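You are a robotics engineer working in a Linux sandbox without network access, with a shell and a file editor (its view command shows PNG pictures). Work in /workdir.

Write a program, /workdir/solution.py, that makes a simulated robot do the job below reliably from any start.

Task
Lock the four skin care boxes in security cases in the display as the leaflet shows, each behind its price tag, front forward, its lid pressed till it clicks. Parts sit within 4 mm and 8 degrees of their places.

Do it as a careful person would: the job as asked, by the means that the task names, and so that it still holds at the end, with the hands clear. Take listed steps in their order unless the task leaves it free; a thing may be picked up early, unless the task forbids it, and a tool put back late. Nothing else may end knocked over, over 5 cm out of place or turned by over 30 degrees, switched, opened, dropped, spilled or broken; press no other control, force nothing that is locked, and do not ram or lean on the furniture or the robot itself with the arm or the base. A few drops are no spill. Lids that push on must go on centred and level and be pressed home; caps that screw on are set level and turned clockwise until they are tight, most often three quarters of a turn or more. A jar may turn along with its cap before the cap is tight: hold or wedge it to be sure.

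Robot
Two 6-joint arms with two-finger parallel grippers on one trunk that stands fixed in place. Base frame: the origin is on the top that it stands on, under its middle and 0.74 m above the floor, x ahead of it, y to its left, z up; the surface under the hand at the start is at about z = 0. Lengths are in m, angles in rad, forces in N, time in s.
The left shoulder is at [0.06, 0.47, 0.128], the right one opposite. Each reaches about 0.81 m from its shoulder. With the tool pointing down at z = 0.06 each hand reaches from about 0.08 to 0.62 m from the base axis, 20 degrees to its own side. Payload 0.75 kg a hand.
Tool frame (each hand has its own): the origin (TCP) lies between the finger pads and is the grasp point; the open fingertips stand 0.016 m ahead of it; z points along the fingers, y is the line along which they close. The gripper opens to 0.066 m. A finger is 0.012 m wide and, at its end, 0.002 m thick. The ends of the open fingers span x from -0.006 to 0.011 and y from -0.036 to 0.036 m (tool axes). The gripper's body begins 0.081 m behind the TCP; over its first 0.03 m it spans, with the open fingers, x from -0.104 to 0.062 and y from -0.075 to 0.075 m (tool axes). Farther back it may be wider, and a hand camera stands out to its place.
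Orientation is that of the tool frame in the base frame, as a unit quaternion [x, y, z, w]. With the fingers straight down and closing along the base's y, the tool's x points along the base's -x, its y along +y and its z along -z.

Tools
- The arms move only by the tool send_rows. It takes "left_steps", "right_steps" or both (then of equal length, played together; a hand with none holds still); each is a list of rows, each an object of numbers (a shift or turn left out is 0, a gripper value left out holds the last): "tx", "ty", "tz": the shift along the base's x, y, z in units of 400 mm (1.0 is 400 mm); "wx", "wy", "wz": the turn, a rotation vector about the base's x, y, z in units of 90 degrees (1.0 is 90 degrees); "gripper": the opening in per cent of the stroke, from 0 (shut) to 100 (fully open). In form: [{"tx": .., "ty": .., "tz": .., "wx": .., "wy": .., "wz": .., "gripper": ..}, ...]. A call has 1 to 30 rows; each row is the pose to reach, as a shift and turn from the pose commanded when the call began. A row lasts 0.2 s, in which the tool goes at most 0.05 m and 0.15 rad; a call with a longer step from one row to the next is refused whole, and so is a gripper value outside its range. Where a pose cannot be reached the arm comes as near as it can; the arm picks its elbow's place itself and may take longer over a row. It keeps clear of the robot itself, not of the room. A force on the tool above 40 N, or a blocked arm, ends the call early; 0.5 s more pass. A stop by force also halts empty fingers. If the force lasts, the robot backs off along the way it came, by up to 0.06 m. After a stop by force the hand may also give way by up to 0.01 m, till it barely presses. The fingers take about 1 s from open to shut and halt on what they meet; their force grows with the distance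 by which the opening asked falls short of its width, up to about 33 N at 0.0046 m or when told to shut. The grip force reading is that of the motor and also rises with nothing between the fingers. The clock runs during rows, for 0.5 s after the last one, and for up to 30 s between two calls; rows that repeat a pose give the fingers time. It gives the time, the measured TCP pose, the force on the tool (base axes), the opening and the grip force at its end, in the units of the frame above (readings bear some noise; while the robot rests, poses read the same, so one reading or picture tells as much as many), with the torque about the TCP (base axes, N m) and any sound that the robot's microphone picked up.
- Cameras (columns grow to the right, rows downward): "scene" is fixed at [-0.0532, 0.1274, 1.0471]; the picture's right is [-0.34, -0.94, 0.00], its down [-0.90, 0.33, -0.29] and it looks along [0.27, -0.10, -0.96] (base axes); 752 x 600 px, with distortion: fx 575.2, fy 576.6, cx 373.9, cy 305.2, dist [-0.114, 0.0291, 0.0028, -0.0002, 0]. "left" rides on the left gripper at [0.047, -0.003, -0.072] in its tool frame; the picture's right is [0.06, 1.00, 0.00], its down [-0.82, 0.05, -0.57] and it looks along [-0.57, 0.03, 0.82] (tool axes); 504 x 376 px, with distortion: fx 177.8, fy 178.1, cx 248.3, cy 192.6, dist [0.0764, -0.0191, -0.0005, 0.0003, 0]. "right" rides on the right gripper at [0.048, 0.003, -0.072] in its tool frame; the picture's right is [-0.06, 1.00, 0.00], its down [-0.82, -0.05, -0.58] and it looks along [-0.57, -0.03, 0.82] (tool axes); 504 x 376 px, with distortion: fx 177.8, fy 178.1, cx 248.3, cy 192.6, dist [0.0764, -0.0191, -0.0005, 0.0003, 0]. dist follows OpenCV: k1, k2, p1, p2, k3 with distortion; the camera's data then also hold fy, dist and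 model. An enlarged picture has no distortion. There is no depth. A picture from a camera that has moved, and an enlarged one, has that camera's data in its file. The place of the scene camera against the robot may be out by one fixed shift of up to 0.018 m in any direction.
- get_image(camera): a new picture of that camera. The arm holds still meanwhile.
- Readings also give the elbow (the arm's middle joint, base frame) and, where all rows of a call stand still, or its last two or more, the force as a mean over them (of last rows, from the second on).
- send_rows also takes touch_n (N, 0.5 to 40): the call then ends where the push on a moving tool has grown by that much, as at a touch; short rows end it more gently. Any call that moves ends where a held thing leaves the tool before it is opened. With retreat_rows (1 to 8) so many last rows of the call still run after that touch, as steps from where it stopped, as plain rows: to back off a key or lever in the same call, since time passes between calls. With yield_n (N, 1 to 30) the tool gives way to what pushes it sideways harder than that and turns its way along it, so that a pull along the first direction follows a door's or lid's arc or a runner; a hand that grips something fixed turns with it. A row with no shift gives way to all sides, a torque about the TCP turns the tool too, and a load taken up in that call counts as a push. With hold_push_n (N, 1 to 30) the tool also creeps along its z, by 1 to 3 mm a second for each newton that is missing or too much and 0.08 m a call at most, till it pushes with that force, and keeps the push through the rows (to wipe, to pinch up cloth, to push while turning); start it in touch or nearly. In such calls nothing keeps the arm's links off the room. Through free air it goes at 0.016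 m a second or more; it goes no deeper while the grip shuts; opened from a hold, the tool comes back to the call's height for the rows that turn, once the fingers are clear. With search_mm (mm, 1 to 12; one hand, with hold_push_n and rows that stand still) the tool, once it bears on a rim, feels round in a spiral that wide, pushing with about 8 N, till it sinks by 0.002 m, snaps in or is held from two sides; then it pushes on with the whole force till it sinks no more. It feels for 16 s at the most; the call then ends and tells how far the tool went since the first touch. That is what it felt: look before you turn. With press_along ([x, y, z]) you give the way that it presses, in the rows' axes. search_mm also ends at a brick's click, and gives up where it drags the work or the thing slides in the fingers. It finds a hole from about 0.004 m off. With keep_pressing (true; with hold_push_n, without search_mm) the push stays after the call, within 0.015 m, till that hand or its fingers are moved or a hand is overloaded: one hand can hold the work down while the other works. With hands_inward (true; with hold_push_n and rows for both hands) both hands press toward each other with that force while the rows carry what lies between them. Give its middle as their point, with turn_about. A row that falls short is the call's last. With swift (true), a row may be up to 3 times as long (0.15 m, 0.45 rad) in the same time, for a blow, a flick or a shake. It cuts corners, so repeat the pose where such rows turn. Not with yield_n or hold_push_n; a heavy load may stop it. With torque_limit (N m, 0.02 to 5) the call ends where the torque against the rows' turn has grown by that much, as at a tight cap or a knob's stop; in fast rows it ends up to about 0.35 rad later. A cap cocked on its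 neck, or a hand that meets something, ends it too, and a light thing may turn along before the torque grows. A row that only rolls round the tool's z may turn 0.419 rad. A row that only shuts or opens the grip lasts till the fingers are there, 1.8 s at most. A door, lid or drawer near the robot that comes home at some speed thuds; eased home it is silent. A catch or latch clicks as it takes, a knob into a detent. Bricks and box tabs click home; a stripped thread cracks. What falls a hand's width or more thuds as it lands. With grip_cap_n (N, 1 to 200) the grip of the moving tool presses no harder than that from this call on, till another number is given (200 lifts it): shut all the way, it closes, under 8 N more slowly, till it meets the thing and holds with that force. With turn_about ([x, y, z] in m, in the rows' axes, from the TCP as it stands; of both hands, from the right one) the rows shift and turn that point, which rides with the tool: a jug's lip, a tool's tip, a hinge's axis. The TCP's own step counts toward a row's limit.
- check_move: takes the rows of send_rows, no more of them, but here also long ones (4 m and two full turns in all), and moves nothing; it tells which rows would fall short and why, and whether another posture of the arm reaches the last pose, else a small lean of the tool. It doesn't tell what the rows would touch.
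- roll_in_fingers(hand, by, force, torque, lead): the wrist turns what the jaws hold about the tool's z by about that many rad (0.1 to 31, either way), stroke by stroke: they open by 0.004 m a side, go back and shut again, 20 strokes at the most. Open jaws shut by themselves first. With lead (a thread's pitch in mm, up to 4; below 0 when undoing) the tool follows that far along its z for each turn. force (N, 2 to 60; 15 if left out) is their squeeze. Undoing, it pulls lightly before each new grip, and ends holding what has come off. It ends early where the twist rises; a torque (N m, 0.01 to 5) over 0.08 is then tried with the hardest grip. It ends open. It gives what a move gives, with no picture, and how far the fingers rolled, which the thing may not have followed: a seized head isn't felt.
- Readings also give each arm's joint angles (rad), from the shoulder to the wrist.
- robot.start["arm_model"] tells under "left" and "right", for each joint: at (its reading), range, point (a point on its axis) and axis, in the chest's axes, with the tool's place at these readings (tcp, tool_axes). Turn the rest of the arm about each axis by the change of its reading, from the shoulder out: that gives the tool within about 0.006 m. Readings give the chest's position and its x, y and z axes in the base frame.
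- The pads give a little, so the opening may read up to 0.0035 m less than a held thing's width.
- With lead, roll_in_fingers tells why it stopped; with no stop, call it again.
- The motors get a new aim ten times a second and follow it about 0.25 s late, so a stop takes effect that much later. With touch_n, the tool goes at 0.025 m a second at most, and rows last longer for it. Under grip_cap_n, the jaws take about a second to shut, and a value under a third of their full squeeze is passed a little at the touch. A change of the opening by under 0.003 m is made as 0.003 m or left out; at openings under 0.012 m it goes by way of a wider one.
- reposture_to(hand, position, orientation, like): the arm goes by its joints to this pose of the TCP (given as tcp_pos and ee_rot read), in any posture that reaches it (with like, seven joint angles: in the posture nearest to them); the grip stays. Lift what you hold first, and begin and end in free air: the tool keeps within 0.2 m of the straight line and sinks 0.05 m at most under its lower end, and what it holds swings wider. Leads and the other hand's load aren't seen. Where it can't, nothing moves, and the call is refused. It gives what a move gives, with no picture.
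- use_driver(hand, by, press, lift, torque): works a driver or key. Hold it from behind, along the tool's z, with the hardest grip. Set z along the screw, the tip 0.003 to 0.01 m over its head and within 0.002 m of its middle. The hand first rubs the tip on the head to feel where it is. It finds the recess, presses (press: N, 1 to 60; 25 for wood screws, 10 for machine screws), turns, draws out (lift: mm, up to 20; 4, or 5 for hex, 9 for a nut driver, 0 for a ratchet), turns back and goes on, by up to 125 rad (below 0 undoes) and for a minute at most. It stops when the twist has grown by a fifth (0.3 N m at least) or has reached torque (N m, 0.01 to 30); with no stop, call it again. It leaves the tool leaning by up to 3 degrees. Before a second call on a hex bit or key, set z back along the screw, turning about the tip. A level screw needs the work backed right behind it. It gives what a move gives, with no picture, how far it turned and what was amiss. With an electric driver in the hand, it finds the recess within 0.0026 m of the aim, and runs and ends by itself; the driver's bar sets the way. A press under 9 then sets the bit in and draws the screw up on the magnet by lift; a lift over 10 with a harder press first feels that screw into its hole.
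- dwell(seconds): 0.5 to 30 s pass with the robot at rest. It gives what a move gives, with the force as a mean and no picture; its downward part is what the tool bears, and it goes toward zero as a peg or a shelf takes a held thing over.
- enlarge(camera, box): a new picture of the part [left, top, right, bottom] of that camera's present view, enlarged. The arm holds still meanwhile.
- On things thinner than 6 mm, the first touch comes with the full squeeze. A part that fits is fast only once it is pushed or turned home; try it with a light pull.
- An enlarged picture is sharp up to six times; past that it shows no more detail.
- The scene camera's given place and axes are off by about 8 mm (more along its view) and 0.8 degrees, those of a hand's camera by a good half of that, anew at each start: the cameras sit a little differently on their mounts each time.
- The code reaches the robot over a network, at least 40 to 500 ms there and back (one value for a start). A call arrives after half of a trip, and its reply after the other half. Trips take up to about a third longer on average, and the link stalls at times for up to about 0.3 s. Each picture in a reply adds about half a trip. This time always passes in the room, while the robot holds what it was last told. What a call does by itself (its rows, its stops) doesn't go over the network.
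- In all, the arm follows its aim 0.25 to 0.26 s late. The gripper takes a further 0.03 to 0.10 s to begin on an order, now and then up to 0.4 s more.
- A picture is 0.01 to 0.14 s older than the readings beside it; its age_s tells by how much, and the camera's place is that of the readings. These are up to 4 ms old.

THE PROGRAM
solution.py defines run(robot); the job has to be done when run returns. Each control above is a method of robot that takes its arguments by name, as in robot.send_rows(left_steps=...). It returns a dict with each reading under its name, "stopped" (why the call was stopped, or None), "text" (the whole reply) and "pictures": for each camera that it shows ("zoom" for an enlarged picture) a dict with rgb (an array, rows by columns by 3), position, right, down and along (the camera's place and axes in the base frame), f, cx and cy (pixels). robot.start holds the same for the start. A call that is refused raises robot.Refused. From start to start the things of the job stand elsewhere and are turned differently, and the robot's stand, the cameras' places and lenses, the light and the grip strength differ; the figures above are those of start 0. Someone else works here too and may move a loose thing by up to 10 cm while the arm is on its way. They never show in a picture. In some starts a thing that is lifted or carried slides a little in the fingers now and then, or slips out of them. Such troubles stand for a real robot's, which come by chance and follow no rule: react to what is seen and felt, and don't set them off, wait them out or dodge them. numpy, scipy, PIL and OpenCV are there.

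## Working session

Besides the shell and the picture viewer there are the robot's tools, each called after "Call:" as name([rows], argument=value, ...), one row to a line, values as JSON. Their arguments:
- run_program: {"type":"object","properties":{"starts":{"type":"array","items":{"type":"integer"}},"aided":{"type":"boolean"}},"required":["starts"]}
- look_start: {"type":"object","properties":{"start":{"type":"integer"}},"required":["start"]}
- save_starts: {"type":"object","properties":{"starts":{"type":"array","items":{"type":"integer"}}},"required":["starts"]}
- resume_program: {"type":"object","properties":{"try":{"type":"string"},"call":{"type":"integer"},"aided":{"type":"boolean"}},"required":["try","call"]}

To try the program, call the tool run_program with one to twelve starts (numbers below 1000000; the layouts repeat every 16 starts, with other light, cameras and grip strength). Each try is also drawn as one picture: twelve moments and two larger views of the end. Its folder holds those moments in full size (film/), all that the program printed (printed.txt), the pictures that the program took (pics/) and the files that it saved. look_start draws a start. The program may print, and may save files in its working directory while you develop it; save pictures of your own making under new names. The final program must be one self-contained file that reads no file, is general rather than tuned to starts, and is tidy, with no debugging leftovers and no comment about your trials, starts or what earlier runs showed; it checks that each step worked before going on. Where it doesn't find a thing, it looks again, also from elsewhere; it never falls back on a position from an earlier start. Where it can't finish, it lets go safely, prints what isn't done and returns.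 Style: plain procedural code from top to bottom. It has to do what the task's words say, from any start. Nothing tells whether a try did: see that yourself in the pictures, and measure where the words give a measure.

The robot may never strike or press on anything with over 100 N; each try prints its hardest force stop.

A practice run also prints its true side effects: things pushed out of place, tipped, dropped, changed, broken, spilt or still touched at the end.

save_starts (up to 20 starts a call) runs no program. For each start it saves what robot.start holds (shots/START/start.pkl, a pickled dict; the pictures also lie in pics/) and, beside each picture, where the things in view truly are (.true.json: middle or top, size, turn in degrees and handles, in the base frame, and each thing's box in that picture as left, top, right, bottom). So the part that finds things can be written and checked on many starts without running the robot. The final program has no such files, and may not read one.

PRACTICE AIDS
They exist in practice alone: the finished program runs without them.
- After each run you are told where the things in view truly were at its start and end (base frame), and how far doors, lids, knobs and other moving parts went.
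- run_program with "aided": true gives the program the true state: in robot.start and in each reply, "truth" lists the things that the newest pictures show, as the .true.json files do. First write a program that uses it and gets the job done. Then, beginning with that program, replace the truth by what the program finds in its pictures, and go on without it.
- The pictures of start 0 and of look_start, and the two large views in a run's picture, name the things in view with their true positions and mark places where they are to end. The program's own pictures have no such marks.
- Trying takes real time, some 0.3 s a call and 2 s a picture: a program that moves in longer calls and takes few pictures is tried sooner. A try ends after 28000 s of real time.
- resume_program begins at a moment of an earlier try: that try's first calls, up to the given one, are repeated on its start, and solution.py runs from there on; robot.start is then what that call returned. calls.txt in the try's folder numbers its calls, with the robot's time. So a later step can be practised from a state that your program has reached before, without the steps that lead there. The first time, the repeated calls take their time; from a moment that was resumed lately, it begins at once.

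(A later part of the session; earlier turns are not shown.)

```bash
cd /workdir && cat src/25_search.py src/27_fallen.py
```

```text
# ---------------------------------------------------------------- searching a picture for things

COUNT = {"leaflet": 1, "display": 1, "serum": 1, "night cream": 1, "day cream": 1, "sun fluid": 1,
         "tall lid": 2, "wide lid": 2, "tall case": 2, "wide case": 2}
# A material's hue, how far it may stray, and its least and greatest lightness, all against the table's colour.
MATERIAL = {"leaflet": ((0.90, 0.97, 1.13), 0.1, 0.95, 3.0), "display": ((0.87, 0.95, 1.18), 0.25, 0.05, 0.75),
            "serum": ((0.80, 0.70, 1.50), 0.25, 0.15, 1.6), "night cream": ((1.77, 0.54, 0.69), 0.33, 0.15, 1.6),
            "day cream": ((0.40, 1.16, 1.45), 0.33, 0.15, 1.6), "sun fluid": ((1.60, 0.94, 0.46), 0.33, 0.15, 1.6),
            "lid": ((0.87, 0.95, 1.18), 0.25, 0.05, 0.75), "knob": ((0.82, 0.95, 1.23), 0.13, 0.7, 1.6),
            "case": ((0.85, 0.96, 1.19), 0.13, 0.65, 1.3), "rail": ((0.95, 1.3, 0.75), 0.25, 0.2, 1.8)}
CELL = 4 * MM
TABLE = np.stack(np.meshgrid(np.arange(-0.08, 0.84, CELL), np.arange(-0.62, 0.62, CELL), [0.0], indexing="ij"), axis=-1)[:, :, 0]
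# The robot's own feet on the table: middle and radius.
FEET = (((0.0, 0.0), 0.05), ((0.06, 0.47), 0.1), ((0.06, -0.47), 0.1))


def material_of(kind):
    return kind if kind in MATERIAL else kind.split()[1]


def resting(shift_mm, turn_deg):
    """Covariance of a thing that rests on something level."""
    return spread(np.array([shift_mm, shift_mm, 0.15]), np.array([0.05, 0.05, turn_deg]))


def table_colour(picture, camera):
    uv, depth = project(picture, camera, TABLE[25:150:2, 25:-25:2])
    colours = pixels_at(picture["rgb"], uv)[in_view(picture, uv) & (depth > 0.02)]
    warmth = (colours[:, 0] - colours[:, 2]) / (colours.sum(axis=1) + 1)
    plain = (warmth > 0.04) & (warmth < 0.2) & (colours[:, 1] > colours[:, 2])
    return np.median(colours[plain], axis=0) if plain.sum() > 20 else np.array([130.0, 118.0, 96.0])


def likeness(picture, camera, material, points):
    """How much the picture shows this material at these points, from 0 to 1."""
    if "table" not in picture:
        picture["table"] = table_colour(picture, camera)
    hue, stray, dim, bright = MATERIAL[material]
    uv, depth = project(picture, camera, points)
    colour = np.maximum(pixels_at(picture["rgb"], uv), 1) / picture["table"]
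    light = colour.mean(axis=-1)
    alike = np.exp(-(norm(colour / light[..., None] - hue) / stray) ** 4)
    return alike * np.clip(np.minimum(light - dim, bright - light) / 0.1 + 0.5, 0, 1) * in_view(picture, uv) * (depth > 0.02)


def blurred(grid, width):
    return cv2.GaussianBlur(grid, (0, 0), width / CELL, borderType=cv2.BORDER_CONSTANT)


def seeds(picture, camera, kind, known, fallen):
    """Places where a patch of this kind's material shows.  An upright lid is told by its knob, the display by its rail."""
    material, width = material_of(kind), np.sqrt(SIZE[kind][:2].prod())
    height = solid_blocks([dict(kind=kind, pose=stances(kind, False)[0])])[0][0][2, 3]
    points = TABLE + UP * (SIZE[kind][2] if material in ("lid", "display") else height)
    alike = likeness(picture, camera, material, points)
    lit = alike > 0.05
    alike[lit] *= ~hidden(camera[:3, 3], points[lit] + 0.02 * (points[lit] - camera[:3, 3]), solid_blocks(known), 3 * MM)
    for middle, radius in FEET:
        alike[norm(TABLE[..., :2] - middle) < radius] = 0
    merits = [blurred(alike, 0.3 * width) - 0.7 * blurred(alike, 0.9 * width)]
    if material == "lid":
        hole = cv2.morphologyEx(alike, cv2.MORPH_CLOSE, np.ones((8, 8), np.uint8), borderValue=0) - alike
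        merits = [blurred(hole * likeness(picture, camera, "knob", points), 8 * MM)] + merits * fallen
    if material == "display":
        merits = [100 * blurred(likeness(picture, camera, "rail", points), 0.5 * width) * blurred(alike, 0.3 * width)]
    places, span = [], 2 * int(0.4 * width / CELL) + 1
    for merit in merits:
        peaks = np.argwhere((merit >= cv2.dilate(merit, np.ones((span, span), np.uint8))) & (merit > 0.1))
        for i, j in sorted(peaks, key=lambda at: -merit[at[0], at[1]])[:4 if kind in MATERIAL else 12]:
            patch = alike * (norm(points - points[i, j]) < 1.2 * SIZE[kind].max())
            point = np.tensordot(patch, points) / patch.sum() if kind in BOXES else points[i, j]
            places.append(sighted(picture, camera, project(picture, camera, point)[0], height))
    return places


def stances(kind, fallen):
    """The ways in which a thing can rest on the table."""
    size = SIZE[kind]
    if kind == "leaflet":
        return [pose(UP * 0.135, rot_z(a * DEG) @ rot_x(60 * DEG)) for a in range(-130, -49, 5)]
    if kind == "display":
        return [pose(UP * size[2] / 2, rot_z(a * DEG)) for a in range(-130, -49, 5)]
    square = size[0] == size[1]
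    ways = [(np.eye(3), size[2], 90 if square else 180)]
    if fallen:
        round_about = 180 if kind in BOXES else 360
        ways += [(rot_x(90 * DEG), size[1], round_about)] + [(rot_y(90 * DEG), size[0], round_about)] * (not square)
        ways += [(rot_x(180 * DEG), size[2], ways[0][2])] * (kind not in BOXES)
    return [pose(UP * height / 2, rot_z(a * DEG) @ R) for R, height, turn in ways for a in range(0, turn, 15)]


def filled(picture, camera, thing, known):
    """How much of a thing's opaque body shows its material."""
    T, size = solid_blocks([thing])[0]
    points = place(T, np.array(list(itertools.product((-0.35, 0, 0.35), repeat=3))) * size)
    points = points[in_view(picture, project(picture, camera, points)[0]) & ~hidden(camera[:3, 3], points, solid_blocks(known))]
    return likeness(picture, camera, material_of(thing["kind"]), points[None]).mean() if len(points) else 0.0


def best_near(picture, camera, kind, seed, known, fallen):
    """The pose near a seed in which a thing of this kind fits the picture best."""
    eye = camera["pose"]
    uv, depth = project(picture, eye, seed)
    radius = (12 * MM + 0.22 * SIZE[kind].max()) * picture["f"] / depth
    guesses = []
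    for T in stances(kind, fallen):
        body = solid_blocks([dict(kind=kind, pose=T)])[0][0][:3, 3]
        edges = visible_edges(picture, eye, dict(kind=kind, pose=shifted(T, sighted(picture, eye, uv, body[2]) - body)), known)
        for shift, score in best_shifts(picture, [edges], radius, max(1, round(radius / 11)), 1):
            guesses.append((score, shifted(T, sighted(picture, eye, uv + shift, body[2]) - body)))
    fits = []
    first = int(np.clip(0.3 * radius, 3, 9))
    for _, T in sorted(guesses, key=lambda guess: -guess[0])[:4 if fallen else 2]:
        refined, (thing,) = fit([picture], camera, [dict(kind=kind, pose=T, cov=resting(30, 20))], (first, first // 2 + 1, 2, 2), known)
        merit = thing["support"] * min(1, 0.4 + filled(picture, refined["pose"], thing, known)) * min(1, thing["seen"] / 8)
        middle = sighted(picture, eye, project(picture, refined["pose"], thing["pose"][:3, 3])[0], T[2, 3])
        fits.append(dict(thing, merit=merit, pose=pose(middle, thing["pose"][:3, :3]), cov=resting(10, 5)))
    return max(fits, key=lambda thing: thing["merit"], default=None)


def sighted(picture, camera, uv, height):
    """The point at this height that a pixel shows."""
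    ray = camera[:3, :3] @ np.r_[uv - picture["centre"], picture["f"]]
    return camera[:3, 3] + ray * (height - camera[2, 3]) / min(ray[2], -1e-3)


def overlap(a, b):
    """Whether two things would stand in each other."""
    return clearance([pose()], bounds([a]), bounds([b])) < -6 * MM


def search(picture, camera, wanted, known, fallen=False):
    """Look all over a picture for the wanted kinds (one entry a thing); those that are found come back."""
    wanted, found = list(wanted), []
    for material in MATERIAL:
        kinds = [kind for kind in COUNT if kind in wanted and material_of(kind) == material]
        others = list(known) + found
        places = seeds(picture, camera["pose"], kinds[0], others, fallen) if kinds else []
        options = [best_near(picture, camera, kind, seed, others, fallen) for seed in places for kind in kinds]
        for thing in sorted(filter(None, options), key=lambda thing: -thing["merit"]):
            if thing["merit"] > 0.5 and thing["kind"] in wanted and not any(overlap(thing, o) for o in list(known) + found):
                wanted.remove(thing["kind"])
                found.append(thing)
    return found





# ---------------------------------------------------------------- reading a box's front

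# Bands of light print on a face: from and to in shares of its height, counted from the top, and strength.
PRINT_BACK = ((0.11, 0.56, 0.25), (0.63, 0.91, 1.0))
PRINT_FRONT = {"serum": ((0.31, 0.43, 0.4), (0.55, 0.62, 1.0), (0.75, 0.81, 0.3)),
               "sun fluid": ((0.31, 0.43, 0.3), (0.49, 0.67, 1.0), (0.75, 0.81, 0.25)),
               "night cream": ((0.28, 0.41, 0.6), (0.45, 0.72, 1.0), (0.75, 0.8, 0.3)),
               "day cream": ((0.28, 0.41, 0.7), (0.45, 0.72, 0.9), (0.75, 0.8, 0.3))}
INK = {"serum": (0.3, 0.7, 0), "night cream": (0, 0.6, 0.4), "day cream": (0.9, 0.1, 0), "sun fluid": (0, 0.3, 0.7)}


def symmetries(kind, tumbled=False):
    """The turns that map a thing's outline on itself."""
    turns = [rot_z(a * DEG) for a in range(0, 360, 90 if SIZE[kind][0] == SIZE[kind][1] else 180)]
    return [pose(R=R) for R in turns + [R @ rot_x(np.pi) for R in turns] * tumbled]


def print_match(picture, camera, kind, T, bands, known):
    """How well the face of a box towards its -y shows these bands of print; 0 where it isn't seen well."""
    share = np.linspace(0.06, 0.95, 60)
    across, down = np.meshgrid(np.linspace(-0.33, 0.33, 15), share)
    points = place(T, np.stack([across, np.full_like(down, -0.5), 0.5 - down], axis=-1) * SIZE[kind])
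    uv = project(picture, camera, points)[0]
    slant = -T[:3, 1] @ unit(camera[:3, 3] - points[30, 7])
    clear = in_view(picture, uv).ravel() & ~hidden(camera[:3, 3], points.reshape(-1, 3), solid_blocks(known), MM)
    if slant < 0.13 or clear.mean() < 0.97 or norm(uv[0, 7] - uv[-1, 7]) < 18:
        return 0.0
    pattern = sum(level * ((share > a) & (share < b)) for a, b, level in bands)
    profiles = np.c_[(pixels_at(picture["rgb"], uv) @ INK[kind]).mean(axis=1), np.convolve(pattern, np.hanning(6), "same")]
    trend = np.vander(share, 2)
    seen, wanted = (profiles - trend @ np.linalg.lstsq(trend, profiles, rcond=None)[0]).T
    return seen @ unit(wanted) / np.sqrt(seen @ seen + 1.2 ** 2 * len(seen))


def read_front(picture, camera, thing, known):
    """Turn a box's frame so that its printed front lies towards -y, if the picture tells."""
    kind, others = thing["kind"], [other for other in known if other is not thing]
    poses = [thing["pose"] @ S for S in symmetries(kind, thing.get("tumbled", False))]
    scores = np.array([print_match(picture, camera, kind, T, PRINT_FRONT[kind], others)
                       + print_match(picture, camera, kind, T @ pose(R=rot_z(np.pi)), PRINT_BACK, others) for T in poses])
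    second, best = np.sort(scores)[-2:]
    if best > 0.62 and best - second > 0.25:
        thing.update(pose=poses[scores.argmax()], read=True)


# ---------------------------------------------------------------- finding a thing that fell or was moved

def silhouettes(picture, camera, things, margin):
    """The pixels that these things cover, with a margin."""
    covered = np.zeros_like(picture["free"])
    for thing in things:
        corners = np.array(list(itertools.product((-0.5, 0.5), repeat=3))) * (SIZE[thing["kind"]] + 2 * margin)
        uv = project(picture, camera, place(thing["pose"], corners))[0]
        cv2.fillConvexPoly(covered, cv2.convexHull(np.rint(uv).astype(np.int32)), 1)
    return covered


def parts_among(things):
    return [thing for thing in things if thing["kind"] not in ("display", "leaflet")]


def without_parts(picture, camera, things):
    """The picture's colours with the parts painted out."""
    covered = silhouettes(picture, camera, parts_among(things), 7 * MM)
    return cv2.inpaint(np.clip(picture["rgb"], 0, 255).astype(np.uint8), covered, 5, cv2.INPAINT_TELEA).astype(np.float32)


def unexplained(job, picture):
    """The pixels of a scene picture that differ from the bare table and that no known thing and no arm covers."""
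    camera = job["scene"]["pose"]
    now, bare = [cv2.GaussianBlur(rgb, (0, 0), 1) + 15 for rgb in (picture["rgb"], job["bare"])]
    ratio = np.log(now / bare)
    ratio -= np.median(ratio, axis=(0, 1))
    light = ratio.mean(axis=-1)
    changed = ((light < -0.45) | (light > 0.25) | (norm(ratio - light[..., None]) > 0.08)).astype(np.uint8)
    changed &= picture["free"] & (1 - silhouettes(picture, camera, parts_among(on_table(job)), 3 * MM))
    for hand in HANDS:
        elbow, wrist, T, _ = links(hand, joints_now(job, hand))
        chain = np.array([SHOULDER[hand], elbow, wrist, T[:3, 3]])
        for point in np.linspace(chain[:-1], chain[1:], 8).reshape(-1, 3):
            uv, depth = project(picture, camera, point)
            if depth > 0.1:
                cv2.circle(changed, np.rint(uv).astype(int).tolist(), int(0.06 * picture["f"] / depth), 0, -1)
    return cv2.morphologyEx(changed, cv2.MORPH_OPEN, np.ones((2, 2), np.uint8))


def changed_patches(picture, camera, changed, size):
    """The largest patches of changed pixels over the table that a thing of this size could make, each as its pixels."""
    uv = np.argwhere(changed)[:, ::-1].astype(float)
    spots = np.array([sighted(picture, camera, at, 0.03) for at in uv]).reshape(-1, 3)
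    inside = np.all((spots[:, :2] > TABLE[0, 0, :2]) & (spots[:, :2] < TABLE[-1, -1, :2]), axis=1)
    uv, patches = uv[inside], []
    while len(uv) > 25 and len(patches) < 4:
        trials = uv[::len(uv) // 200 + 1]
        radius = 0.6 * size * picture["f"] / norm(spots[inside].mean(axis=0) - camera[:3, 3])
        middle = trials[np.argmax([(norm(uv - at) < radius).sum() for at in trials])]
        near = norm(uv - uv[norm(uv - middle) < 1.3 * radius].mean(axis=0)) < 1.3 * radius
        patches += [uv[near]] * bool(near.sum() > 25)
        uv = uv[~near] if near.sum() > 25 else uv[:0]
    return patches


def attitudes(kind):
    """Turns, some 15 degrees apart, that cover the ways in which a thing can lie."""
    period, turns = 90 if SIZE[kind][0] == SIZE[kind][1] else 180, []
    for lean in range(0, 91 if kind in BOXES else 181, 15):
        count = max(1, round(period * np.sin(lean * DEG) / 15))
        for roll, turn in itertools.product(np.arange(count) * period / count, range(0, 360 if lean % 180 else period, 15)):
            turns.append(rot_z(turn * DEG) @ rot_x(lean * DEG) @ rot_z(roll * DEG))
    return turns


def flat(T):
    return np.abs(T[2, :3]).max() > 0.998


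def half_height(kind, R):
    """How far a thing reaches below its middle."""
    return np.abs(R[2, :3]) @ SIZE[kind] / 2


def over_display(job, point):
    return np.all(np.abs(place(inverse(display_of(job)["pose"]), point)[:2]) < SIZE["display"][:2] / 2 + 3 * MM)


def poses_near(job, zoom, kind, spot, turns):
    """Fits of a thing near a spot in an enlarged picture: flat on the table or on the display, or aslant at any height."""
    eye, known = job["scene"]["pose"], on_table(job)
    uv, depth = project(zoom, eye, spot)
    radius, guesses, fits = 0.42 * SIZE[kind].max() * zoom["f"] / depth, [], []
    for R in turns:
        thing = dict(kind=kind, tumbled=True, pose=pose(sighted(zoom, eye, uv, half_height(kind, R) + 0.012), R))
        guesses += [(score, uv + shift, R) for shift, score in best_shifts(zoom, [visible_edges(zoom, eye, thing)], radius, max(1, round(radius / 10)), 1)]
    steady = dict(pose=eye, cov=spread(0.001, 0.001))
    for _, at, R in sorted(guesses, key=lambda guess: -guess[0])[:6 + len(turns) // 40]:
        for level in (0, SIZE["display"][2]) if flat(R) else (0.02,):
            thing = dict(kind=kind, tumbled=True, pose=pose(sighted(zoom, eye, at, half_height(kind, R) + level), R), cov=resting(20, 15))
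            if not flat(R):
                thing = fit([zoom], steady, [dict(thing, cov=spread(15, 12))], (10, 8, 5, 3))[1][0]
                thing["cov"] = spread(15, 12)
            elif (level > 0) != over_display(job, thing["pose"][:3, 3]):
                continue
            thing = fit([zoom], steady, [thing], (9, 6, 4, 3, 2, 2), known if flat(R) else ())[1][0]
            if not flat(R) or not any(overlap(thing, other) for other in known):
                fits.append(dict(thing, aslant=not flat(R)))
    return fits


def rate(job, picture, zoom, patch, thing):
    """Give a fit its merit: by its edges, by its colour and by the share of the changed patch that it covers."""
    eye = job["scene"]["pose"]
    u, v = patch.astype(int).T
    covers = silhouettes(picture, eye, [thing], 3 * MM)[v, u].mean()
    colour = 1 if "case" in thing["kind"] else min(1, 0.3 + filled(zoom, eye, thing, []))
    thing["merit"] = thing["support"] * colour * min(1, 0.2 + covers) - 0.06 * thing["aslant"]
```

```bash
cd /workdir && cat src/30_arm.py src/35_motion.py src/40_eyes.py
```

```text
# ---------------------------------------------------------------- arm geometry

UPPER_ARM, ELBOW_OFFSET, FOREARM, HAND_LENGTH = np.hypot(0.3, 0.06), np.arctan2(0.06, 0.3), 0.3, 0.1997
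JOINT_LOW = np.array([-2.9, -1.7, 0.3, -1.6, 0.15, -3.02])
JOINT_HIGH = np.array([2.9, 1.2, 3.05, 1.6, 2.18, 3.02])


def links(hand, q):
    """Elbow, wrist, tool pose and joint axes at these joint angles."""
    waist = rot_z(q[0])
    fore = waist @ rot_y(q[1] + q[2])
    rolled = fore @ rot_z(q[3])
    R = rolled @ rot_y(q[4]) @ rot_z(q[5])
    elbow = SHOULDER[hand] + UPPER_ARM * (waist @ rot_y(q[1] + ELBOW_OFFSET))[:, 2]
    wrist = elbow + FOREARM * fore[:, 2]
    axes = np.array([UP, waist[:, 1], waist[:, 1], fore[:, 2], rolled[:, 1], R[:, 2]])
    return elbow, wrist, pose(wrist + HAND_LENGTH * R[:, 2], R), axes


def tool_pose(hand, q):
    return links(hand, q)[2]


def joint_angles(hand, T):
    """Joint angles for a tool pose; beyond reach, those of the stretched arm."""
    w = T[:3, 3] - HAND_LENGTH * T[:3, 2] - SHOULDER[hand]
    c = np.clip((w @ w - UPPER_ARM ** 2 - FOREARM ** 2) / (2 * UPPER_ARM * FOREARM), -1, 0.975)
    bend, swing = np.arccos(c), np.arctan2(w[1], w[0])
    lean = np.arctan2(np.hypot(w[0], w[1]), w[2]) - np.arctan2(FOREARM * np.sin(bend), UPPER_ARM + FOREARM * c)
    M = (rot_z(swing) @ rot_y(lean + bend)).T @ T[:3, :3]
    return np.array([swing, lean - ELBOW_OFFSET, bend + ELBOW_OFFSET, np.arctan2(M[1, 2], M[0, 2]),
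                     np.arccos(np.clip(M[2, 2], -1, 1)), np.arctan2(M[2, 1], -M[2, 0])])


def joint_room(q):
    """The least distance of any joint from its limit."""
    return min((q - JOINT_LOW).min(), (JOINT_HIGH - q).min())


def jacobian(hand, q):
    elbow, wrist, T, axes = links(hand, q)
    pivots = np.array([SHOULDER[hand], SHOULDER[hand], elbow, wrist, wrist, wrist])
    return np.c_[np.cross(axes, T[:3, 3] - pivots), axes].T


def lever(arm_vector):
    """How a nudge of a frame moves a frame that is fixed to it at this distance."""
    A = np.eye(6)
    A[:3, 3:] = np.cross(arm_vector, np.eye(3))
    return A


# ---------------------------------------------------------------- moving by the readings

LAG_UP = np.array([3.0, -2.0, 1.0, 3.0, 5.0, 3.0]) / 1000
LAG_DOWN = np.array([-3.0, -36.0, -15.0, -3.0, -4.0, -3.0]) / 1000


def reading(job, hand):
    return pose(job["reply"][hand + "_tcp_pos"], Rotation.from_quat(job["reply"][hand + "_ee_rot"]).as_matrix())


def reposture(job, hand, T):
    """Go to a pose in free air; the pose commanded is then known exactly."""
    q, side = joint_angles(hand, T), -np.sign(SHOULDER[hand][1])
    job["reply"] = job["robot"].reposture_to(hand=hand, position=T[:3, 3].tolist(),
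                                             orientation=Rotation.from_matrix(T[:3, :3]).as_quat().tolist(),
                                             like=np.insert(q * [side, 1, 1, side, 1, side], 2, 0).tolist())
    job[hand].update(command=T, synced=True)


def rows_to(start, poses):
    steps = [offset(T, start) / np.repeat([0.4, np.pi / 2], 3) for T in poses]
    return [dict(zip(("tx", "ty", "tz", "wx", "wy", "wz"), step.tolist())) for step in steps]


def send(job, hand, commands, opening=None):
    """Play commanded poses, with more rows between those that lie too far apart."""
    arm = job[hand]
    poses = []
    for T in commands:
        last = poses[-1] if poses else arm["command"]
        d = offset(T, last)
        n = int(max(norm(d[:3]) / 0.049, norm(d[3:]) / 0.148)) + 1
        poses += [nudged(last, d * (i + 1) / n) for i in range(n)]
    while poses:
        batch = list(itertools.takewhile(lambda T: norm(offset(T, arm["command"])[3:]) < 2.9, poses[:30]))
        rows = rows_to(arm["command"], batch)
        if opening is not None:
            for row in rows:
                row["gripper"] = float(np.clip(100 * opening / STROKE, 0, 100))
        reply = job["reply"] = job["robot"].send_rows(**{hand + "_steps": rows})
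        arm["command"], poses = batch[-1], poses[len(batch):]
        arm["clicked"] |= any(sound in str(reply.get("heard")) for sound in ("snap", "click"))
        if reply["stopped"] or "out of reach" in reply["text"]:
            for side in HANDS if reply["stopped"] else [hand]:
                job[side].update(command=reading(job, side), synced=False)
            raise Trouble("the %s arm fell short: %s" % (hand, reply["stopped"] or "out of reach"))


def lag_scale(hand, q):
    """The shoulder's friction grows with the load of the outstretched arm."""
    return np.array([1, max(norm((links(hand, q)[1] - SHOULDER[hand])[:2]), 0.12) / 0.43, 1, 1, 1, 1])


def follow(job, hand, path, opening=None):
    """Take the joints along a path, each commanded ahead by its friction lag, and learn that lag anew."""
    arm = job[hand]
    first = last = joint_angles(hand, reading(job, hand))
    ahead = (joint_angles(hand, arm["command"]) - first) / lag_scale(hand, first)
    way, commands = np.zeros(6), []
    for q in path:
        going = np.abs(q - last) > 0.0012
        way = np.where(going, np.sign(q - last), way)
        last = np.where(going, q, last)
        lag = np.where(way > 0, arm["lag_up"], np.where(way < 0, arm["lag_down"], ahead))
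        commands.append(tool_pose(hand, np.clip(q + lag * lag_scale(hand, q), JOINT_LOW - 0.1, JOINT_HIGH + 0.015)))
    send(job, hand, commands + commands[-1:], opening)
    now = joint_angles(hand, reading(job, hand))
    behind = (joint_angles(hand, arm["command"]) - now) / lag_scale(hand, now)
    if arm["synced"] and np.abs(now - path[-1]).max() < 0.02:
        arm["lag_up"] += 0.5 * (way > 0) * np.clip(behind - arm["lag_up"], -0.006, 0.006)
        arm["lag_down"] += 0.5 * (way < 0) * np.clip(behind - arm["lag_down"], -0.006, 0.006)


def timed(hand, corners, speed):
    """Joint angles, one set a row, along a line of joint angles; it starts and ends slowly."""
    poses = [tool_pose(hand, q) for q in corners]
    steps = [offset(b, a) for a, b in zip(poses, poses[1:])]
    marks = np.r_[0, np.cumsum([max(norm(d[:3]) / (0.2 * speed), norm(d[3:]) / 0.13, 1e-6) for d in steps])]
    pace = np.ones(int(marks[-1] + 1.9))
    pace[0] *= 0.7
    pace[-1] *= 0.35
    at = np.cumsum(pace) / pace.sum() * marks[-1]
    return np.array([np.interp(at, marks, column) for column in np.transpose(corners)]).T



# ---------------------------------------------------------------- where a hand truly is
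# The readings are off by errors that the hand camera reveals.  A Kalman filter keeps them for each arm:
# joint offsets (6), sag (2), the foot's place (6), the tool's seat (6) and a rest that changes on the way (6).

ERROR_SIZE = np.r_[[2.5 * DEG] * 6, [DEG] * 2, [2 * MM] * 3, [0.3 * DEG] * 3, [2 * MM] * 3, [0.6 * DEG] * 3, [MM] * 3, [0.3 * DEG] * 3]


def sag(q, errors):
    return np.array([0, errors[6] * (np.sin(q[1]) + np.sin(q[1] + q[2]) - 1), errors[7] * (np.sin(q[1] + q[2]) - 1), 0, 0, 0])


def foot_error(hand, errors):
    return nudged(pose(SHOULDER[hand]), errors[8:14]) @ pose(-SHOULDER[hand])


def true_tool(hand, q, errors):
    """The tool's true pose at these readings of the joints."""
    T = tool_pose(hand, q + errors[:6] + sag(q, errors))
    return nudged(foot_error(hand, errors) @ T @ nudged(pose(), errors[14:20]), errors[20:])


def joints_for(job, hand, T):
    """The readings of the joints at which the tool truly has this pose."""
    errors = job[hand]["errors"]
    T = inverse(foot_error(hand, errors)) @ nudged(T, -errors[20:]) @ inverse(nudged(pose(), errors[14:20]))
    q = joint_angles(hand, T) - errors[:6]
    return q - sag(q, errors)


def joints_now(job, hand):
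    return joint_angles(hand, reading(job, hand))


def tool_now(job, hand):
    return true_tool(hand, joints_now(job, hand), job[hand]["errors"])


def error_gradient(hand, q, errors, mount):
    """The true pose of what is mounted on the tool, and how it moves with each error."""
    T = true_tool(hand, q, errors) @ mount
    return T, np.array([offset(true_tool(hand, q, errors + 1e-5 * e) @ mount, T) / 1e-5 for e in np.eye(len(errors))]).T


def doubt_at(job, hand, q):
    """How far the tool may be from where it is thought to be at these joint angles (one standard deviation)."""
    H = error_gradient(hand, q, job[hand]["errors"], pose())[1][:3]
    return np.sqrt(np.linalg.eigvalsh(H @ job[hand]["doubt"] @ H.T).max())


def calibrate_mount(job, hand, picture):
    """Where the hand camera sits, from a picture of the open fingers."""
    given = inverse(reading(job, hand)) @ picture["given"]
    fits = []
    for depth in (-8 * MM, 0, 8 * MM):
        fingers = dict(kind="fingers", pose=pose(given[:3, 2] * depth), cov=spread(8, 0.5))
        for shift, _ in best_shifts(picture, [visible_edges(picture, given, fingers)], 30, 2, 1):
            fingers["pose"] = shifted(fingers["pose"], given[:3, :2] @ shift * 0.07 / picture["f"])
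            fits += fit([picture], dict(pose=given, cov=spread(0.001, 0.001)), [fingers])[1]
    best = max(fits, key=lambda fingers: fingers["support"])
    job[hand]["mount"] = inverse(best["pose"]) @ given
    return best["support"] > 0.8


def mask_fingers(job, hand, picture):
    covered = np.zeros_like(picture["free"])
    for side in (-1, 1):
        outline = finger_outline(side, job["reply"][hand + "_width"])
        rest = outline[[3, 0, 0]] + np.array([(1.5, 200, 0), (-10, 200, -25), (-10, 3, -25)]) * MM * [1, side, 1]
        cv2.fillPoly(covered, [np.rint(project(picture, job[hand]["mount"], np.r_[outline, rest])[0]).astype(np.int32)], 1)
    covered[:16] = 1
    picture["free"] &= 1 - cv2.dilate(covered, np.ones((7, 7), np.uint8))
    return picture


def hand_picture(job, hand):
    return mask_fingers(job, hand, prepare(job["robot"].get_image(camera=hand)["pictures"][hand]))


def on_table(job):
    """The things whose place is known and that no hand holds."""
    return [thing for thing in job["things"] if not thing.get("lost") and not thing.get("held")]


def present_grip(picture, arm):
    """The grip that fits the picture best: the last one, or one to which the load can have slid between the pads."""
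    eye = dict(pose=arm["mount"], cov=spread(0.001, 0.001))
    load = dict(arm["load"], held=False, pose=inverse(arm["grip"]), cov=spread(2, 3))
    support = fit([picture], eye, [load], (5, 3, 2))[1][0]["support"]
    if support > 0.8:
        return arm["grip"]
    guesses = []
    for turn, drop, sideways in itertools.product(np.arange(-30, 31, 5) * DEG, np.arange(-4, 25, 4) * MM, np.arange(-12, 13, 3) * MM):
        T = pose(PAD + (sideways, 0, drop), rot_y(turn)) @ pose(-PAD) @ load["pose"]
        edges = visible_edges(picture, eye["pose"], dict(load, pose=T))
        guesses += [(score, T) for _, score in best_shifts(picture, [edges], 3, 3, 1)]
    fits = [fit([picture], eye, [dict(load, pose=T, cov=spread(np.array([5, 1, 5]), np.array([2, 6, 1])))])[1][0]
            for _, T in sorted(guesses, key=lambda guess: -guess[0])[:6]]
    best = max(fits, key=lambda thing: thing["support"], default=None)
    return inverse(best["pose"]) if best and best["support"] > support + 0.1 else arm["grip"]


def look(job, hand, focus=(), picture=None):
    """Measure the hand, its load and the things in its view.  False if the picture doesn't match what is expected."""
    arm, q = job[hand], joints_now(job, hand)
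    picture = picture or hand_picture(job, hand)
    kept = np.r_[np.ones(20), np.full(6, np.exp(-norm(q - arm["looked_at"]) / 0.3))]
    arm["errors"] = arm["errors"] * kept
    arm["doubt"] = arm["doubt"] * np.outer(kept, kept) + np.diag(ERROR_SIZE ** 2 * np.r_[np.full(20, 0.0004), 1.15 - kept[20:] ** 2])
    arm["looked_at"] = q
    eye, H = error_gradient(hand, q, arm["errors"], arm["mount"])
    camera = dict(pose=eye, cov=H @ arm["doubt"] @ H.T)
    blur = 2.5 * picture["f"] * np.sqrt(np.trace(camera["cov"][3:, 3:]) / 3 + np.trace(camera["cov"][:3, :3]) / 3 / 0.17 ** 2)
    load = [arm["load"]] if arm["load"] else []
    for thing in load:
        arm["grip"] = present_grip(picture, arm)
        thing["pose"] = eye @ inverse(arm["grip"] @ arm["mount"])
        thing["cov"] = lever(thing["pose"][:3, 3] - tool_now(job, hand)[:3, 3])
        thing["cov"] = thing["cov"] @ spread(2, 3) @ thing["cov"].T
    known = on_table(job) + load
    amount = {id(thing): visible_edges(picture, eye, thing, known)["weight"].sum() for thing in known}
    near = sorted((t for t in on_table(job) if amount[id(t)] > 3 and t["kind"] != "leaflet"),
                  key=lambda t: -amount[id(t)] - 1000 * any(t is f for f in focus))[:7]
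    chosen = load + near
    others = [thing for thing in known if not any(thing is c for c in chosen)]
    refined, fitted = align(picture, camera, chosen, others, blur if blur > 7 else 0)
    if match(fitted) < 0.8:
        wider = align(picture, camera, chosen, others, max(1.5 * blur, 16))
        if match(wider[1]) > match(fitted) + 0.03:
            refined, fitted = wider
    arm.update(picture=picture, eye=refined)
    for thing in known:
        thing.update(seen=0, support=0)
    for thing, new in zip(chosen, fitted):
        thing.update(seen=new["seen"], support=new["support"])
    if match(fitted) < 0.5:
        return False
    before = arm["errors"]
    for _ in range(3):
        eye, H = error_gradient(hand, q, arm["errors"], arm["mount"])
        S = H @ arm["doubt"] @ H.T
        gain = arm["doubt"] @ H.T @ np.linalg.inv(S)
        arm["errors"] = before + gain @ (offset(refined["pose"], eye) + H @ (arm["errors"] - before))
    arm["doubt"] = arm["doubt"] - gain @ (S - refined["cov"]) @ gain.T
    for thing, new in zip(chosen, fitted):
        if confirmed(thing) and thing["kind"] != "display":
            thing.update(pose=new["pose"], cov=new["cov"] + resting(0.4, 0.4))
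            if thing.get("held"):
                arm["grip"] = inverse(new["pose"]) @ refined["pose"] @ inverse(arm["mount"])
            elif thing["kind"] in BOXES and not thing.get("read"):
                read_front(picture, refined["pose"], thing, known)
        if not thing.get("held") and thing["seen"] > 12:
            thing["missed"] = thing["support"] < 0.35
    return True


def confirmed(thing):
    """Whether the last picture showed a thing where it is thought to be."""
    return thing["seen"] > 6 and thing["support"] > 0.55


# ---------------------------------------------------------------- the scene camera

PLATES = dict(kind="plates", pose=pose(), cov=spread(0.3, 0.03))


def enlarged(job, picture, point, times):
    """An enlarged picture of the scene camera round a point."""
    ray = (project(picture, job["scene"]["pose"], point)[0] - picture["centre"]) / picture["f"]
    uv = picture["centre"] + picture["f"] * ray * (1 + np.dot(picture["barrel"], [ray @ ray, (ray @ ray) ** 2]))
    whole = np.array(picture["free"].shape[::-1])
    half = whole / times / 2
    uv = np.clip(uv, half, whole - half)
    return prepare(job["robot"].enlarge(camera="scene", box=[int(v) for v in np.r_[uv - half, uv + half]])["pictures"]["zoom"])


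def first_survey(job):
    """Calibrate the scene camera and find the things in its picture."""
    picture = prepare(job["robot"].get_image(camera="scene")["pictures"]["scene"])
    given = dict(pose=picture["given"], cov=spread(12, 0.8))
    camera, plates = align(picture, given, [PLATES], [], 45)
    camera = camera if match(plates) > 0.4 else given
    things = search(picture, camera, [kind for kind in COUNT for _ in range(COUNT[kind])], [])
    pictures = [picture]
    for reaches in ((5, 3, 2, 2), (8, 5, 3, 2, 2)):
        start = [dict(thing, cov=resting(10, 5)) for thing in things]
        camera, (_, *things) = fit(pictures, dict(given, pose=camera["pose"], prior=given["pose"]), [PLATES] + start, reaches)
        job["scene"] = camera
        if len(pictures) == 1:
            points = [t["pose"][:3, 3] for t in things if t["kind"] in BOXES or (t["kind"] != "display" and t["merit"] < 0.7)]
            points += [p for t in things if t["kind"] == "display" for p in place(t["pose"], [(-0.09, 0, 0), (0.09, 0, 0)])]
            pictures += [enlarged(job, picture, point, 4.5) for point in points]
    job["things"] = [dict(t, cov=t["cov"] + resting(0.4, 0.4 * (t["kind"] != "display"))) for t in things if t["support"] > 0.5]
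    for thing, zoom in itertools.product(job["things"], pictures[1:]):
        if thing["kind"] in BOXES and not thing.get("read"):
            read_front(zoom, camera["pose"], thing, job["things"])
```

```bash
cd /workdir && cat src/50_plan.py
```

```text
# ---------------------------------------------------------------- keeping clear

# Blocks round a finger (y counted from its pad) and round the gripper's body: from and to along x, y, z in mm.
FINGER_BLOCKS = (((-8, 13), (0, 8), (0, 17)), ((-15, 16), (0, 15), (-18, 0)),
                 ((-21, 20), (0, 23), (-36, -18)), ((-28, 30), (0, 42), (-81, -36)))
BODY_BLOCKS = (((-104, 62), (-75, 75), (-111, -81)), ((-110, 62), (-75, 75), (-240, -111)))
# The table, the robot's post and the arms' feet.
FIXED = [(pose((0.3, 0, -0.05)), (3, 3, 0.1)), (pose((0, 0, 0.4)), (0.045, 0.045, 0.8)), (pose((0, 0, 0.03)), (0.1, 0.1, 0.06))] + [
    (pose(SHOULDER[hand] * [1, 1, 0]), size) for hand in HANDS for size in ((0.11, 0.11, 0.26), (0.155, 0.145, 0.2), (0.17, 0.17, 0.012))]


def hand_blocks(opening):
    spans = [np.array(block) * MM for block in BODY_BLOCKS]
    spans += [(np.array(block) * MM + [[0], [opening / 2], [0]]) * [[1], [side], [1]] for block in FINGER_BLOCKS for side in (-1, 1)]
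    return [(pose(span.mean(axis=1)), np.ptp(span, axis=1)) for span in spans]


def bounds(things):
    return [(thing["pose"], SIZE[thing["kind"]]) for thing in things]


def obstacles(job, but=()):
    return FIXED + bounds(thing for thing in on_table(job) if not any(thing is other for other in but))


def clearance(poses, moving, fixed, most=0.03):
    """The least gap, up to a limit, between blocks that ride on these poses and fixed blocks."""
    A = (np.asarray(poses)[:, None] @ np.array([T for T, _ in moving])).reshape(-1, 4, 4)
    a = np.tile([size for _, size in moving], (len(poses), 1)) / 2
    B, b = np.array([T for T, _ in fixed]), np.array([size for _, size in fixed]) / 2
    apart = np.einsum("nmi,mij->nmj", A[:, None, :3, 3] - B[:, :3, 3], B[:, :3, :3])
    i, j = np.nonzero(norm(np.maximum(np.abs(apart) - b, 0)) < norm(a)[:, None] + most)
    if not len(i):
        return most
    u, v = A[i, :3, :3].transpose(0, 2, 1), B[j, :3, :3].transpose(0, 2, 1)
    axes = np.concatenate([u, v, np.cross(u[:, :, None], v[:, None]).reshape(-1, 9, 3)], axis=1)
    axes = unit(axes) * (norm(axes) > 1e-3)[..., None]
    gaps = (np.abs(np.einsum("nki,ni->nk", axes, A[i, :3, 3] - B[j, :3, 3]))
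            - np.einsum("nkl,nl->nk", np.abs(axes @ u.transpose(0, 2, 1)), a[i])
            - np.einsum("nkl,nl->nk", np.abs(axes @ v.transpose(0, 2, 1)), b[j]))
    return min(most, np.where(norm(axes) > 0.5, gaps, -1).max(axis=1).min())


def straight(job, hand, start, end):
    """Joint angles along a straight line between true poses of the tool."""
    d = offset(end, start)
    count = int(max(norm(d[:3]) / 0.015, norm(d[3:]) / 0.08)) + 2
    return np.array([joints_for(job, hand, nudged(start, d * share)) for share in np.linspace(0, 1, count)])


def room(q):
    """How far a posture keeps from the joints' limits and from the stretched arm."""
    return min(joint_room(q), q[2] - 0.5)


def route(job, hand, start, end, moving, fixed, lowest=0.0):
    """Legs of joint angles from one true pose to another: up, across and down, as low as is clear.  None if there is no way."""
    errors = job[hand]["errors"]
    ends = min(clearance([start, end], moving, fixed), 0.005) - MM
    wanted = min(0.014 + 2 * doubt_at(job, hand, joints_for(job, hand, end)), 0.029)
    best, widest = None, 0.005
    for height in np.arange(max(lowest, min(start[2, 3], end[2, 3])), 0.4, 0.012):
        above = [shifted(T, UP * max(0, height - T[2, 3])) for T in (start, end)]
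        up, down = straight(job, hand, start, above[0]), straight(job, hand, above[1], end)
        across = np.linspace(up[-1], down[0], int(np.abs(up[-1] - down[0]).max() / 0.035) + 2)
        gap = clearance([true_tool(hand, q, errors) for q in across], moving, fixed)
        if gap > widest and all(clearance([true_tool(hand, q, errors) for q in leg], moving, fixed) >= ends
                                and min(map(joint_room, leg)) > -0.02 for leg in (up, down)):
            best, widest = [leg for leg in (up, across, down) if np.abs(leg[0] - leg[-1]).max() > 0.002], gap + MM
            if gap >= wanted:
                break
    return best


# ---------------------------------------------------------------- choosing a grip


GRIP_DEPTH = {"tall case": 21 * MM, "wide case": 16 * MM, "tall lid": 16 * MM, "wide lid": 16 * MM}
LID_OVERLAP = 8 * MM


def display_of(job):
    return next(thing for thing in job["things"] if thing["kind"] == "display")


def goal_pose(job, kind, slot):
    """Where a part belongs."""
    x, form, _ = POCKETS[slot]
    foot = POCKET_FLOOR + (CASE_FLOOR if kind in BOXES else SIZE[form + " case"][2] - LID_OVERLAP if "lid" in kind else 0)
    return display_of(job)["pose"] @ pose((x, 0, foot + SIZE[kind][2] / 2 - SIZE["display"][2] / 2))


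def entry_depth(kind, slot):
    """How far above its place a part's foot is level with the top of what it goes into or over."""
    case, box = SIZE[POCKETS[slot][1] + " case"][2], SIZE[POCKETS[slot][2]][2]
    if kind in BOXES:
        return case - CASE_FLOOR
    return SIZE["display"][2] - POCKET_FLOOR if "case" in kind else box + CASE_FLOOR - case + LID_OVERLAP


def up_axis(T):
    """The axis of a frame that points upward most nearly."""
    axes = np.r_[np.eye(3), -np.eye(3)]
    return axes[np.argmax(axes @ T[2, :3])]


def grips(thing):
    """Tool poses in a thing's frame by which it can be taken as it rests, with its width there."""
    kind, size, up = thing["kind"], SIZE[thing["kind"]], up_axis(thing["pose"])
    for y in np.r_[np.eye(3), -np.eye(3)]:
        by_rim = y[2] and kind not in BOXES
        if y @ up == 0 and abs(y @ size) < 0.058 and not (by_rim and turns_to_go(kind, up) < 2):
            depth = 5 * MM if by_rim else GRIP_DEPTH.get(kind, 14 * MM)
            anchor = up * (abs(up @ size) / 2 - depth)
            for tilt in range(-54, 55, 9):
                R = np.c_[np.cross(up, y), y, -up] @ rot_y(tilt * DEG)
                yield pose(anchor - R @ PAD, R), abs(y @ size)


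def turns_to_go(kind, up):
    """How many quarter turns between the fingers bring a thing upright that has this axis up."""
    return 0 if up[2] > 0 else 2 if up[2] < 0 or up[1] and SIZE[kind][0] > 0.058 else 1


def reach_cost(job, hand, T, rise, moving, fixed):
    """What it costs to have the tool at a pose and straight above it; infinite where it can't be."""
    lean = np.arccos(min(1, -T[2, 2]))
    if abs(T[2, 1]) > 0.6 or lean > 58 * DEG:
        return np.inf
    least = min(room(joints_for(job, hand, shifted(T, UP * h))) for h in (0, rise))
    if least < 0.06:
        return np.inf
    gap = clearance([shifted(T, UP * h) for h in np.linspace(0, rise, 4)], moving, fixed[1:], 0.015)
    if min(gap - 2 * MM, clearance([T], moving[:10], fixed[:1]) - 3 * MM) < 0:
        return np.inf
    return (lean / (30 * DEG)) ** 1.5 + 3 * max(0, 0.3 - least) + (0.015 - gap) / 0.006


def hover_rise(thing, T):
    """How far the tool rises from a grip till its fingertips stand well clear of the thing."""
    return thing["pose"][2, 3] + np.abs(thing["pose"][2, :3]) @ SIZE[thing["kind"]] / 2 + 0.04 - T[2, 3]


def let_near(job, hand, T):
    """Whether the robot lets a hand come to a pose; close to the arm's foot it has a say of its own."""
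    foot = SHOULDER[hand] * [1, 1, 0]
    if clearance([T], hand_blocks(STROKE), [(pose(foot), (0.18, 0.17, 0.2))]) > 0.01:
        return True
    path = [tool_pose(hand, q) for q in np.linspace(joints_now(job, hand), joints_for(job, hand, shifted(T, UP * 0.2)), 8)[1:]]
    path.append(tool_pose(hand, joints_for(job, hand, shifted(T, unit(foot - T[:3, 3] * [1, 1, 0]) * 5 * MM))))
    return "body" not in job["robot"].check_move(**{hand + "_steps": rows_to(job[hand]["command"], path)})["text"]


def pick_options(job, thing):
    """The ways of taking a thing; for one in a hand, the way it is held."""
    for hand in HANDS:
        if job[hand]["load"] is thing:
            return [dict(hand=hand, grip=job[hand]["grip"], width=job[hand]["width"], cost=0.0, thing=thing)]
    fixed, options = obstacles(job, [thing]), []
    for hand, (grip, width) in itertools.product(HANDS, grips(thing)):
        T = thing["pose"] @ grip
        cost = reach_cost(job, hand, T, hover_rise(thing, T), hand_blocks(min(STROKE, width + 0.02)), fixed)
        if cost < np.inf and let_near(job, hand, T):
            options.append(dict(hand=hand, grip=grip, width=width, cost=cost, thing=thing))
    return options


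def most_lean(kind, slot):
    """How far the tool may lean when it sets a thing down.  A lid is pressed, so the tool must stand straight over it."""
    return (58 if slot is None else 14 if "lid" in kind else 40) * DEG


def with_goals(job, options, goals, rise, fixed, lean):
    """Those ways of taking a thing that can also set it at one of the goals, the cheapest first."""
    plans = []
    for option, goal in itertools.product(options, goals):
        T = goal @ option["grip"]
        if -T[2, 2] > np.cos(lean):
            cost = reach_cost(job, option["hand"], T, rise, hand_blocks(min(STROKE, option["width"] + 0.012)), fixed)
            if cost < np.inf:
                plans.append(dict(option, goal=goal, cost=option["cost"] + cost))
    return sorted(plans, key=lambda plan: plan["cost"])


def in_slot(job, slot):
    """The parts that have been set into a slot: case, box, lid."""
    parts = [thing for thing in job["things"] if slot is not None and thing.get("slot") == slot]
    return sorted(parts, key=lambda thing: parts_of(slot).index(thing["kind"]))


def parts_of(slot):
    _, form, box = POCKETS[slot]
    return [form + " case", box, form + " lid"]


def direct_plans(job, thing, slot, options):
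    """Ways to bring a thing to its slot."""
    kind = thing["kind"]
    goals = [goal_pose(job, kind, slot) @ S for S in ([pose()] if kind in BOXES else symmetries(kind))]
    plans = with_goals(job, options, goals, entry_depth(kind, slot) + 0.02, obstacles(job, [thing] + in_slot(job, slot)), most_lean(kind, slot))
    for plan in plans:
        blind = max(0, (plan["goal"] @ plan["grip"])[2, 0])
        plan.update(slot=slot, cost=plan["cost"] + 7 * blind)
    return plans


def free_spots(job, thing):
    """Places on the table with room for a thing and for the fingers round it."""
    spots = TABLE[30:140:5, 30:-30:5].reshape(-1, 3)
    free = np.full(len(spots), 0.05)
    for T, size in obstacles(job, [thing])[1:]:
        local = (spots + UP * 0.005 - T[:3, 3]) @ T[:3, :3]
        free = np.minimum(free, norm(np.maximum(np.abs(local) - np.array(size) / 2, 0)) - norm(SIZE[thing["kind"]][:2]) / 2)
    return spots[free > 0.015], free[free > 0.015]


def detour_plans(job, thing, slot, options):
    """Ways to set a thing down on the table, upright if it can be, where it is better to take."""
    if not options:
        return []
    kind, (spots, free) = thing["kind"], free_spots(job, thing)
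    near = SHOULDER[min(HANDS, key=lambda hand: norm(SHOULDER[hand] - goal_pose(job, kind, slot)[:3, 3]))]
    able = SHOULDER[min(options, key=lambda option: option["cost"])["hand"]]
    stretch = sum(np.maximum(0, norm(spots - shoulder) - 0.48) for shoulder in (near, able))
    chosen, plans, fixed = [], [], obstacles(job, [thing])
    for spot in spots[np.argsort(stretch - 0.7 * free + 0.1 * norm(spots - thing["pose"][:3, 3]))]:
        if len(chosen) < 6 and all(norm(spot - other) > 0.045 for other in chosen):
            chosen.append(spot)
    ways = [np.eye(3), rot_x(np.pi / 2), rot_x(-np.pi / 2), rot_y(np.pi / 2), rot_y(-np.pi / 2), rot_x(np.pi)]
    for turns in range(3):
        sides = [R for R in ways if turns_to_go(kind, up_axis(R)) == turns]
        for spot, turn in itertools.product(chosen if not plans else [], np.arange(0, 360, 45) * DEG):
            goals = [pose(spot + UP * (np.abs(R[2]) @ SIZE[kind] / 2), rot_z(turn) @ R) for R in sides]
            plans += with_goals(job, options, goals, 0.02, fixed, most_lean(kind, None))[:1]
    plans = sorted(plans, key=lambda plan: plan["cost"])[:14]
    for plan in plans:
        later = dict(thing, pose=plan["goal"], held=False)
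        then = dict(job, things=[other for other in job["things"] if other is not thing])
        onward = direct_plans(then, later, slot, pick_options(then, later)) if upright(plan["goal"]) else []
        plan.update(slot=None, cost=plan["cost"] + 2 + min([way["cost"] for way in onward] + [9]))
    return plans


def carrying(thing, grip, width):
    return hand_blocks(width) + [(inverse(grip), SIZE[thing["kind"]])]


def workable(job, plan):
    """Whether there is a way from the grip to the goal."""
    thing, grip = plan["thing"], plan["grip"]
    rise = 0.015 + (0 if plan["slot"] is None else entry_depth(thing["kind"], plan["slot"]))
    return route(job, plan["hand"], shifted(thing["pose"] @ grip, UP * 0.01), shifted(plan["goal"] @ grip, UP * rise),
                 carrying(thing, grip, plan["width"]), obstacles(job, [thing])) is not None


def slot_for(kind):
    return next(slot for slot in range(len(POCKETS)) if kind in parts_of(slot))


def preference(job, plan):
    """Cheap plans first; among like ones, the hand that is out and the low parts, which tall ones would hem in."""
    tall = plan["slot"] is not None and POCKETS[plan["slot"]][1] == "tall"
    return plan["cost"] + 0.3 * job[plan["hand"]]["parked"] + 2.8 * tall + plan["thing"].get("failures", 0)


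def best_of(job, plans, limit=np.inf):
    ranked = sorted((plan for plan in plans if plan["cost"] < limit), key=lambda plan: preference(job, plan))
    return next((plan for plan in ranked[:12] if workable(job, plan)), None)


def plan_move(job, pairs):
    """The best way to bring one of these things to its slot; else to a better place on the table; else to clear a neighbour away."""
    options = {id(thing): pick_options(job, thing) for thing, _ in pairs}
    plans = [plan for thing, slot in pairs if not thing.get("regrip") and (upright(thing["pose"]) or thing.get("held"))
             for plan in direct_plans(job, thing, slot, options[id(thing)])]
    plan = best_of(job, plans, 3.3) or best_of(job, plans + [
        plan for thing, slot in pairs for plan in detour_plans(job, thing, slot, options[id(thing)])])
    stuck = pairs[0][0]
    for other in sorted(uncovered(job), key=lambda other: norm(other["pose"][:2, 3] - stuck["pose"][:2, 3]))[:4]:
        if not plan and not stuck.get("held") and other is not stuck and (other.get("slot") is None or "case" in other["kind"]):
            plan = best_of(job, detour_plans(job, other, slot_for(other["kind"]), pick_options(job, other)))
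            stuck["failures"] = stuck.get("failures", 0) + bool(plan)
    if not plan:
        raise Trouble("no way to move the " + stuck["kind"])
    return plan
```

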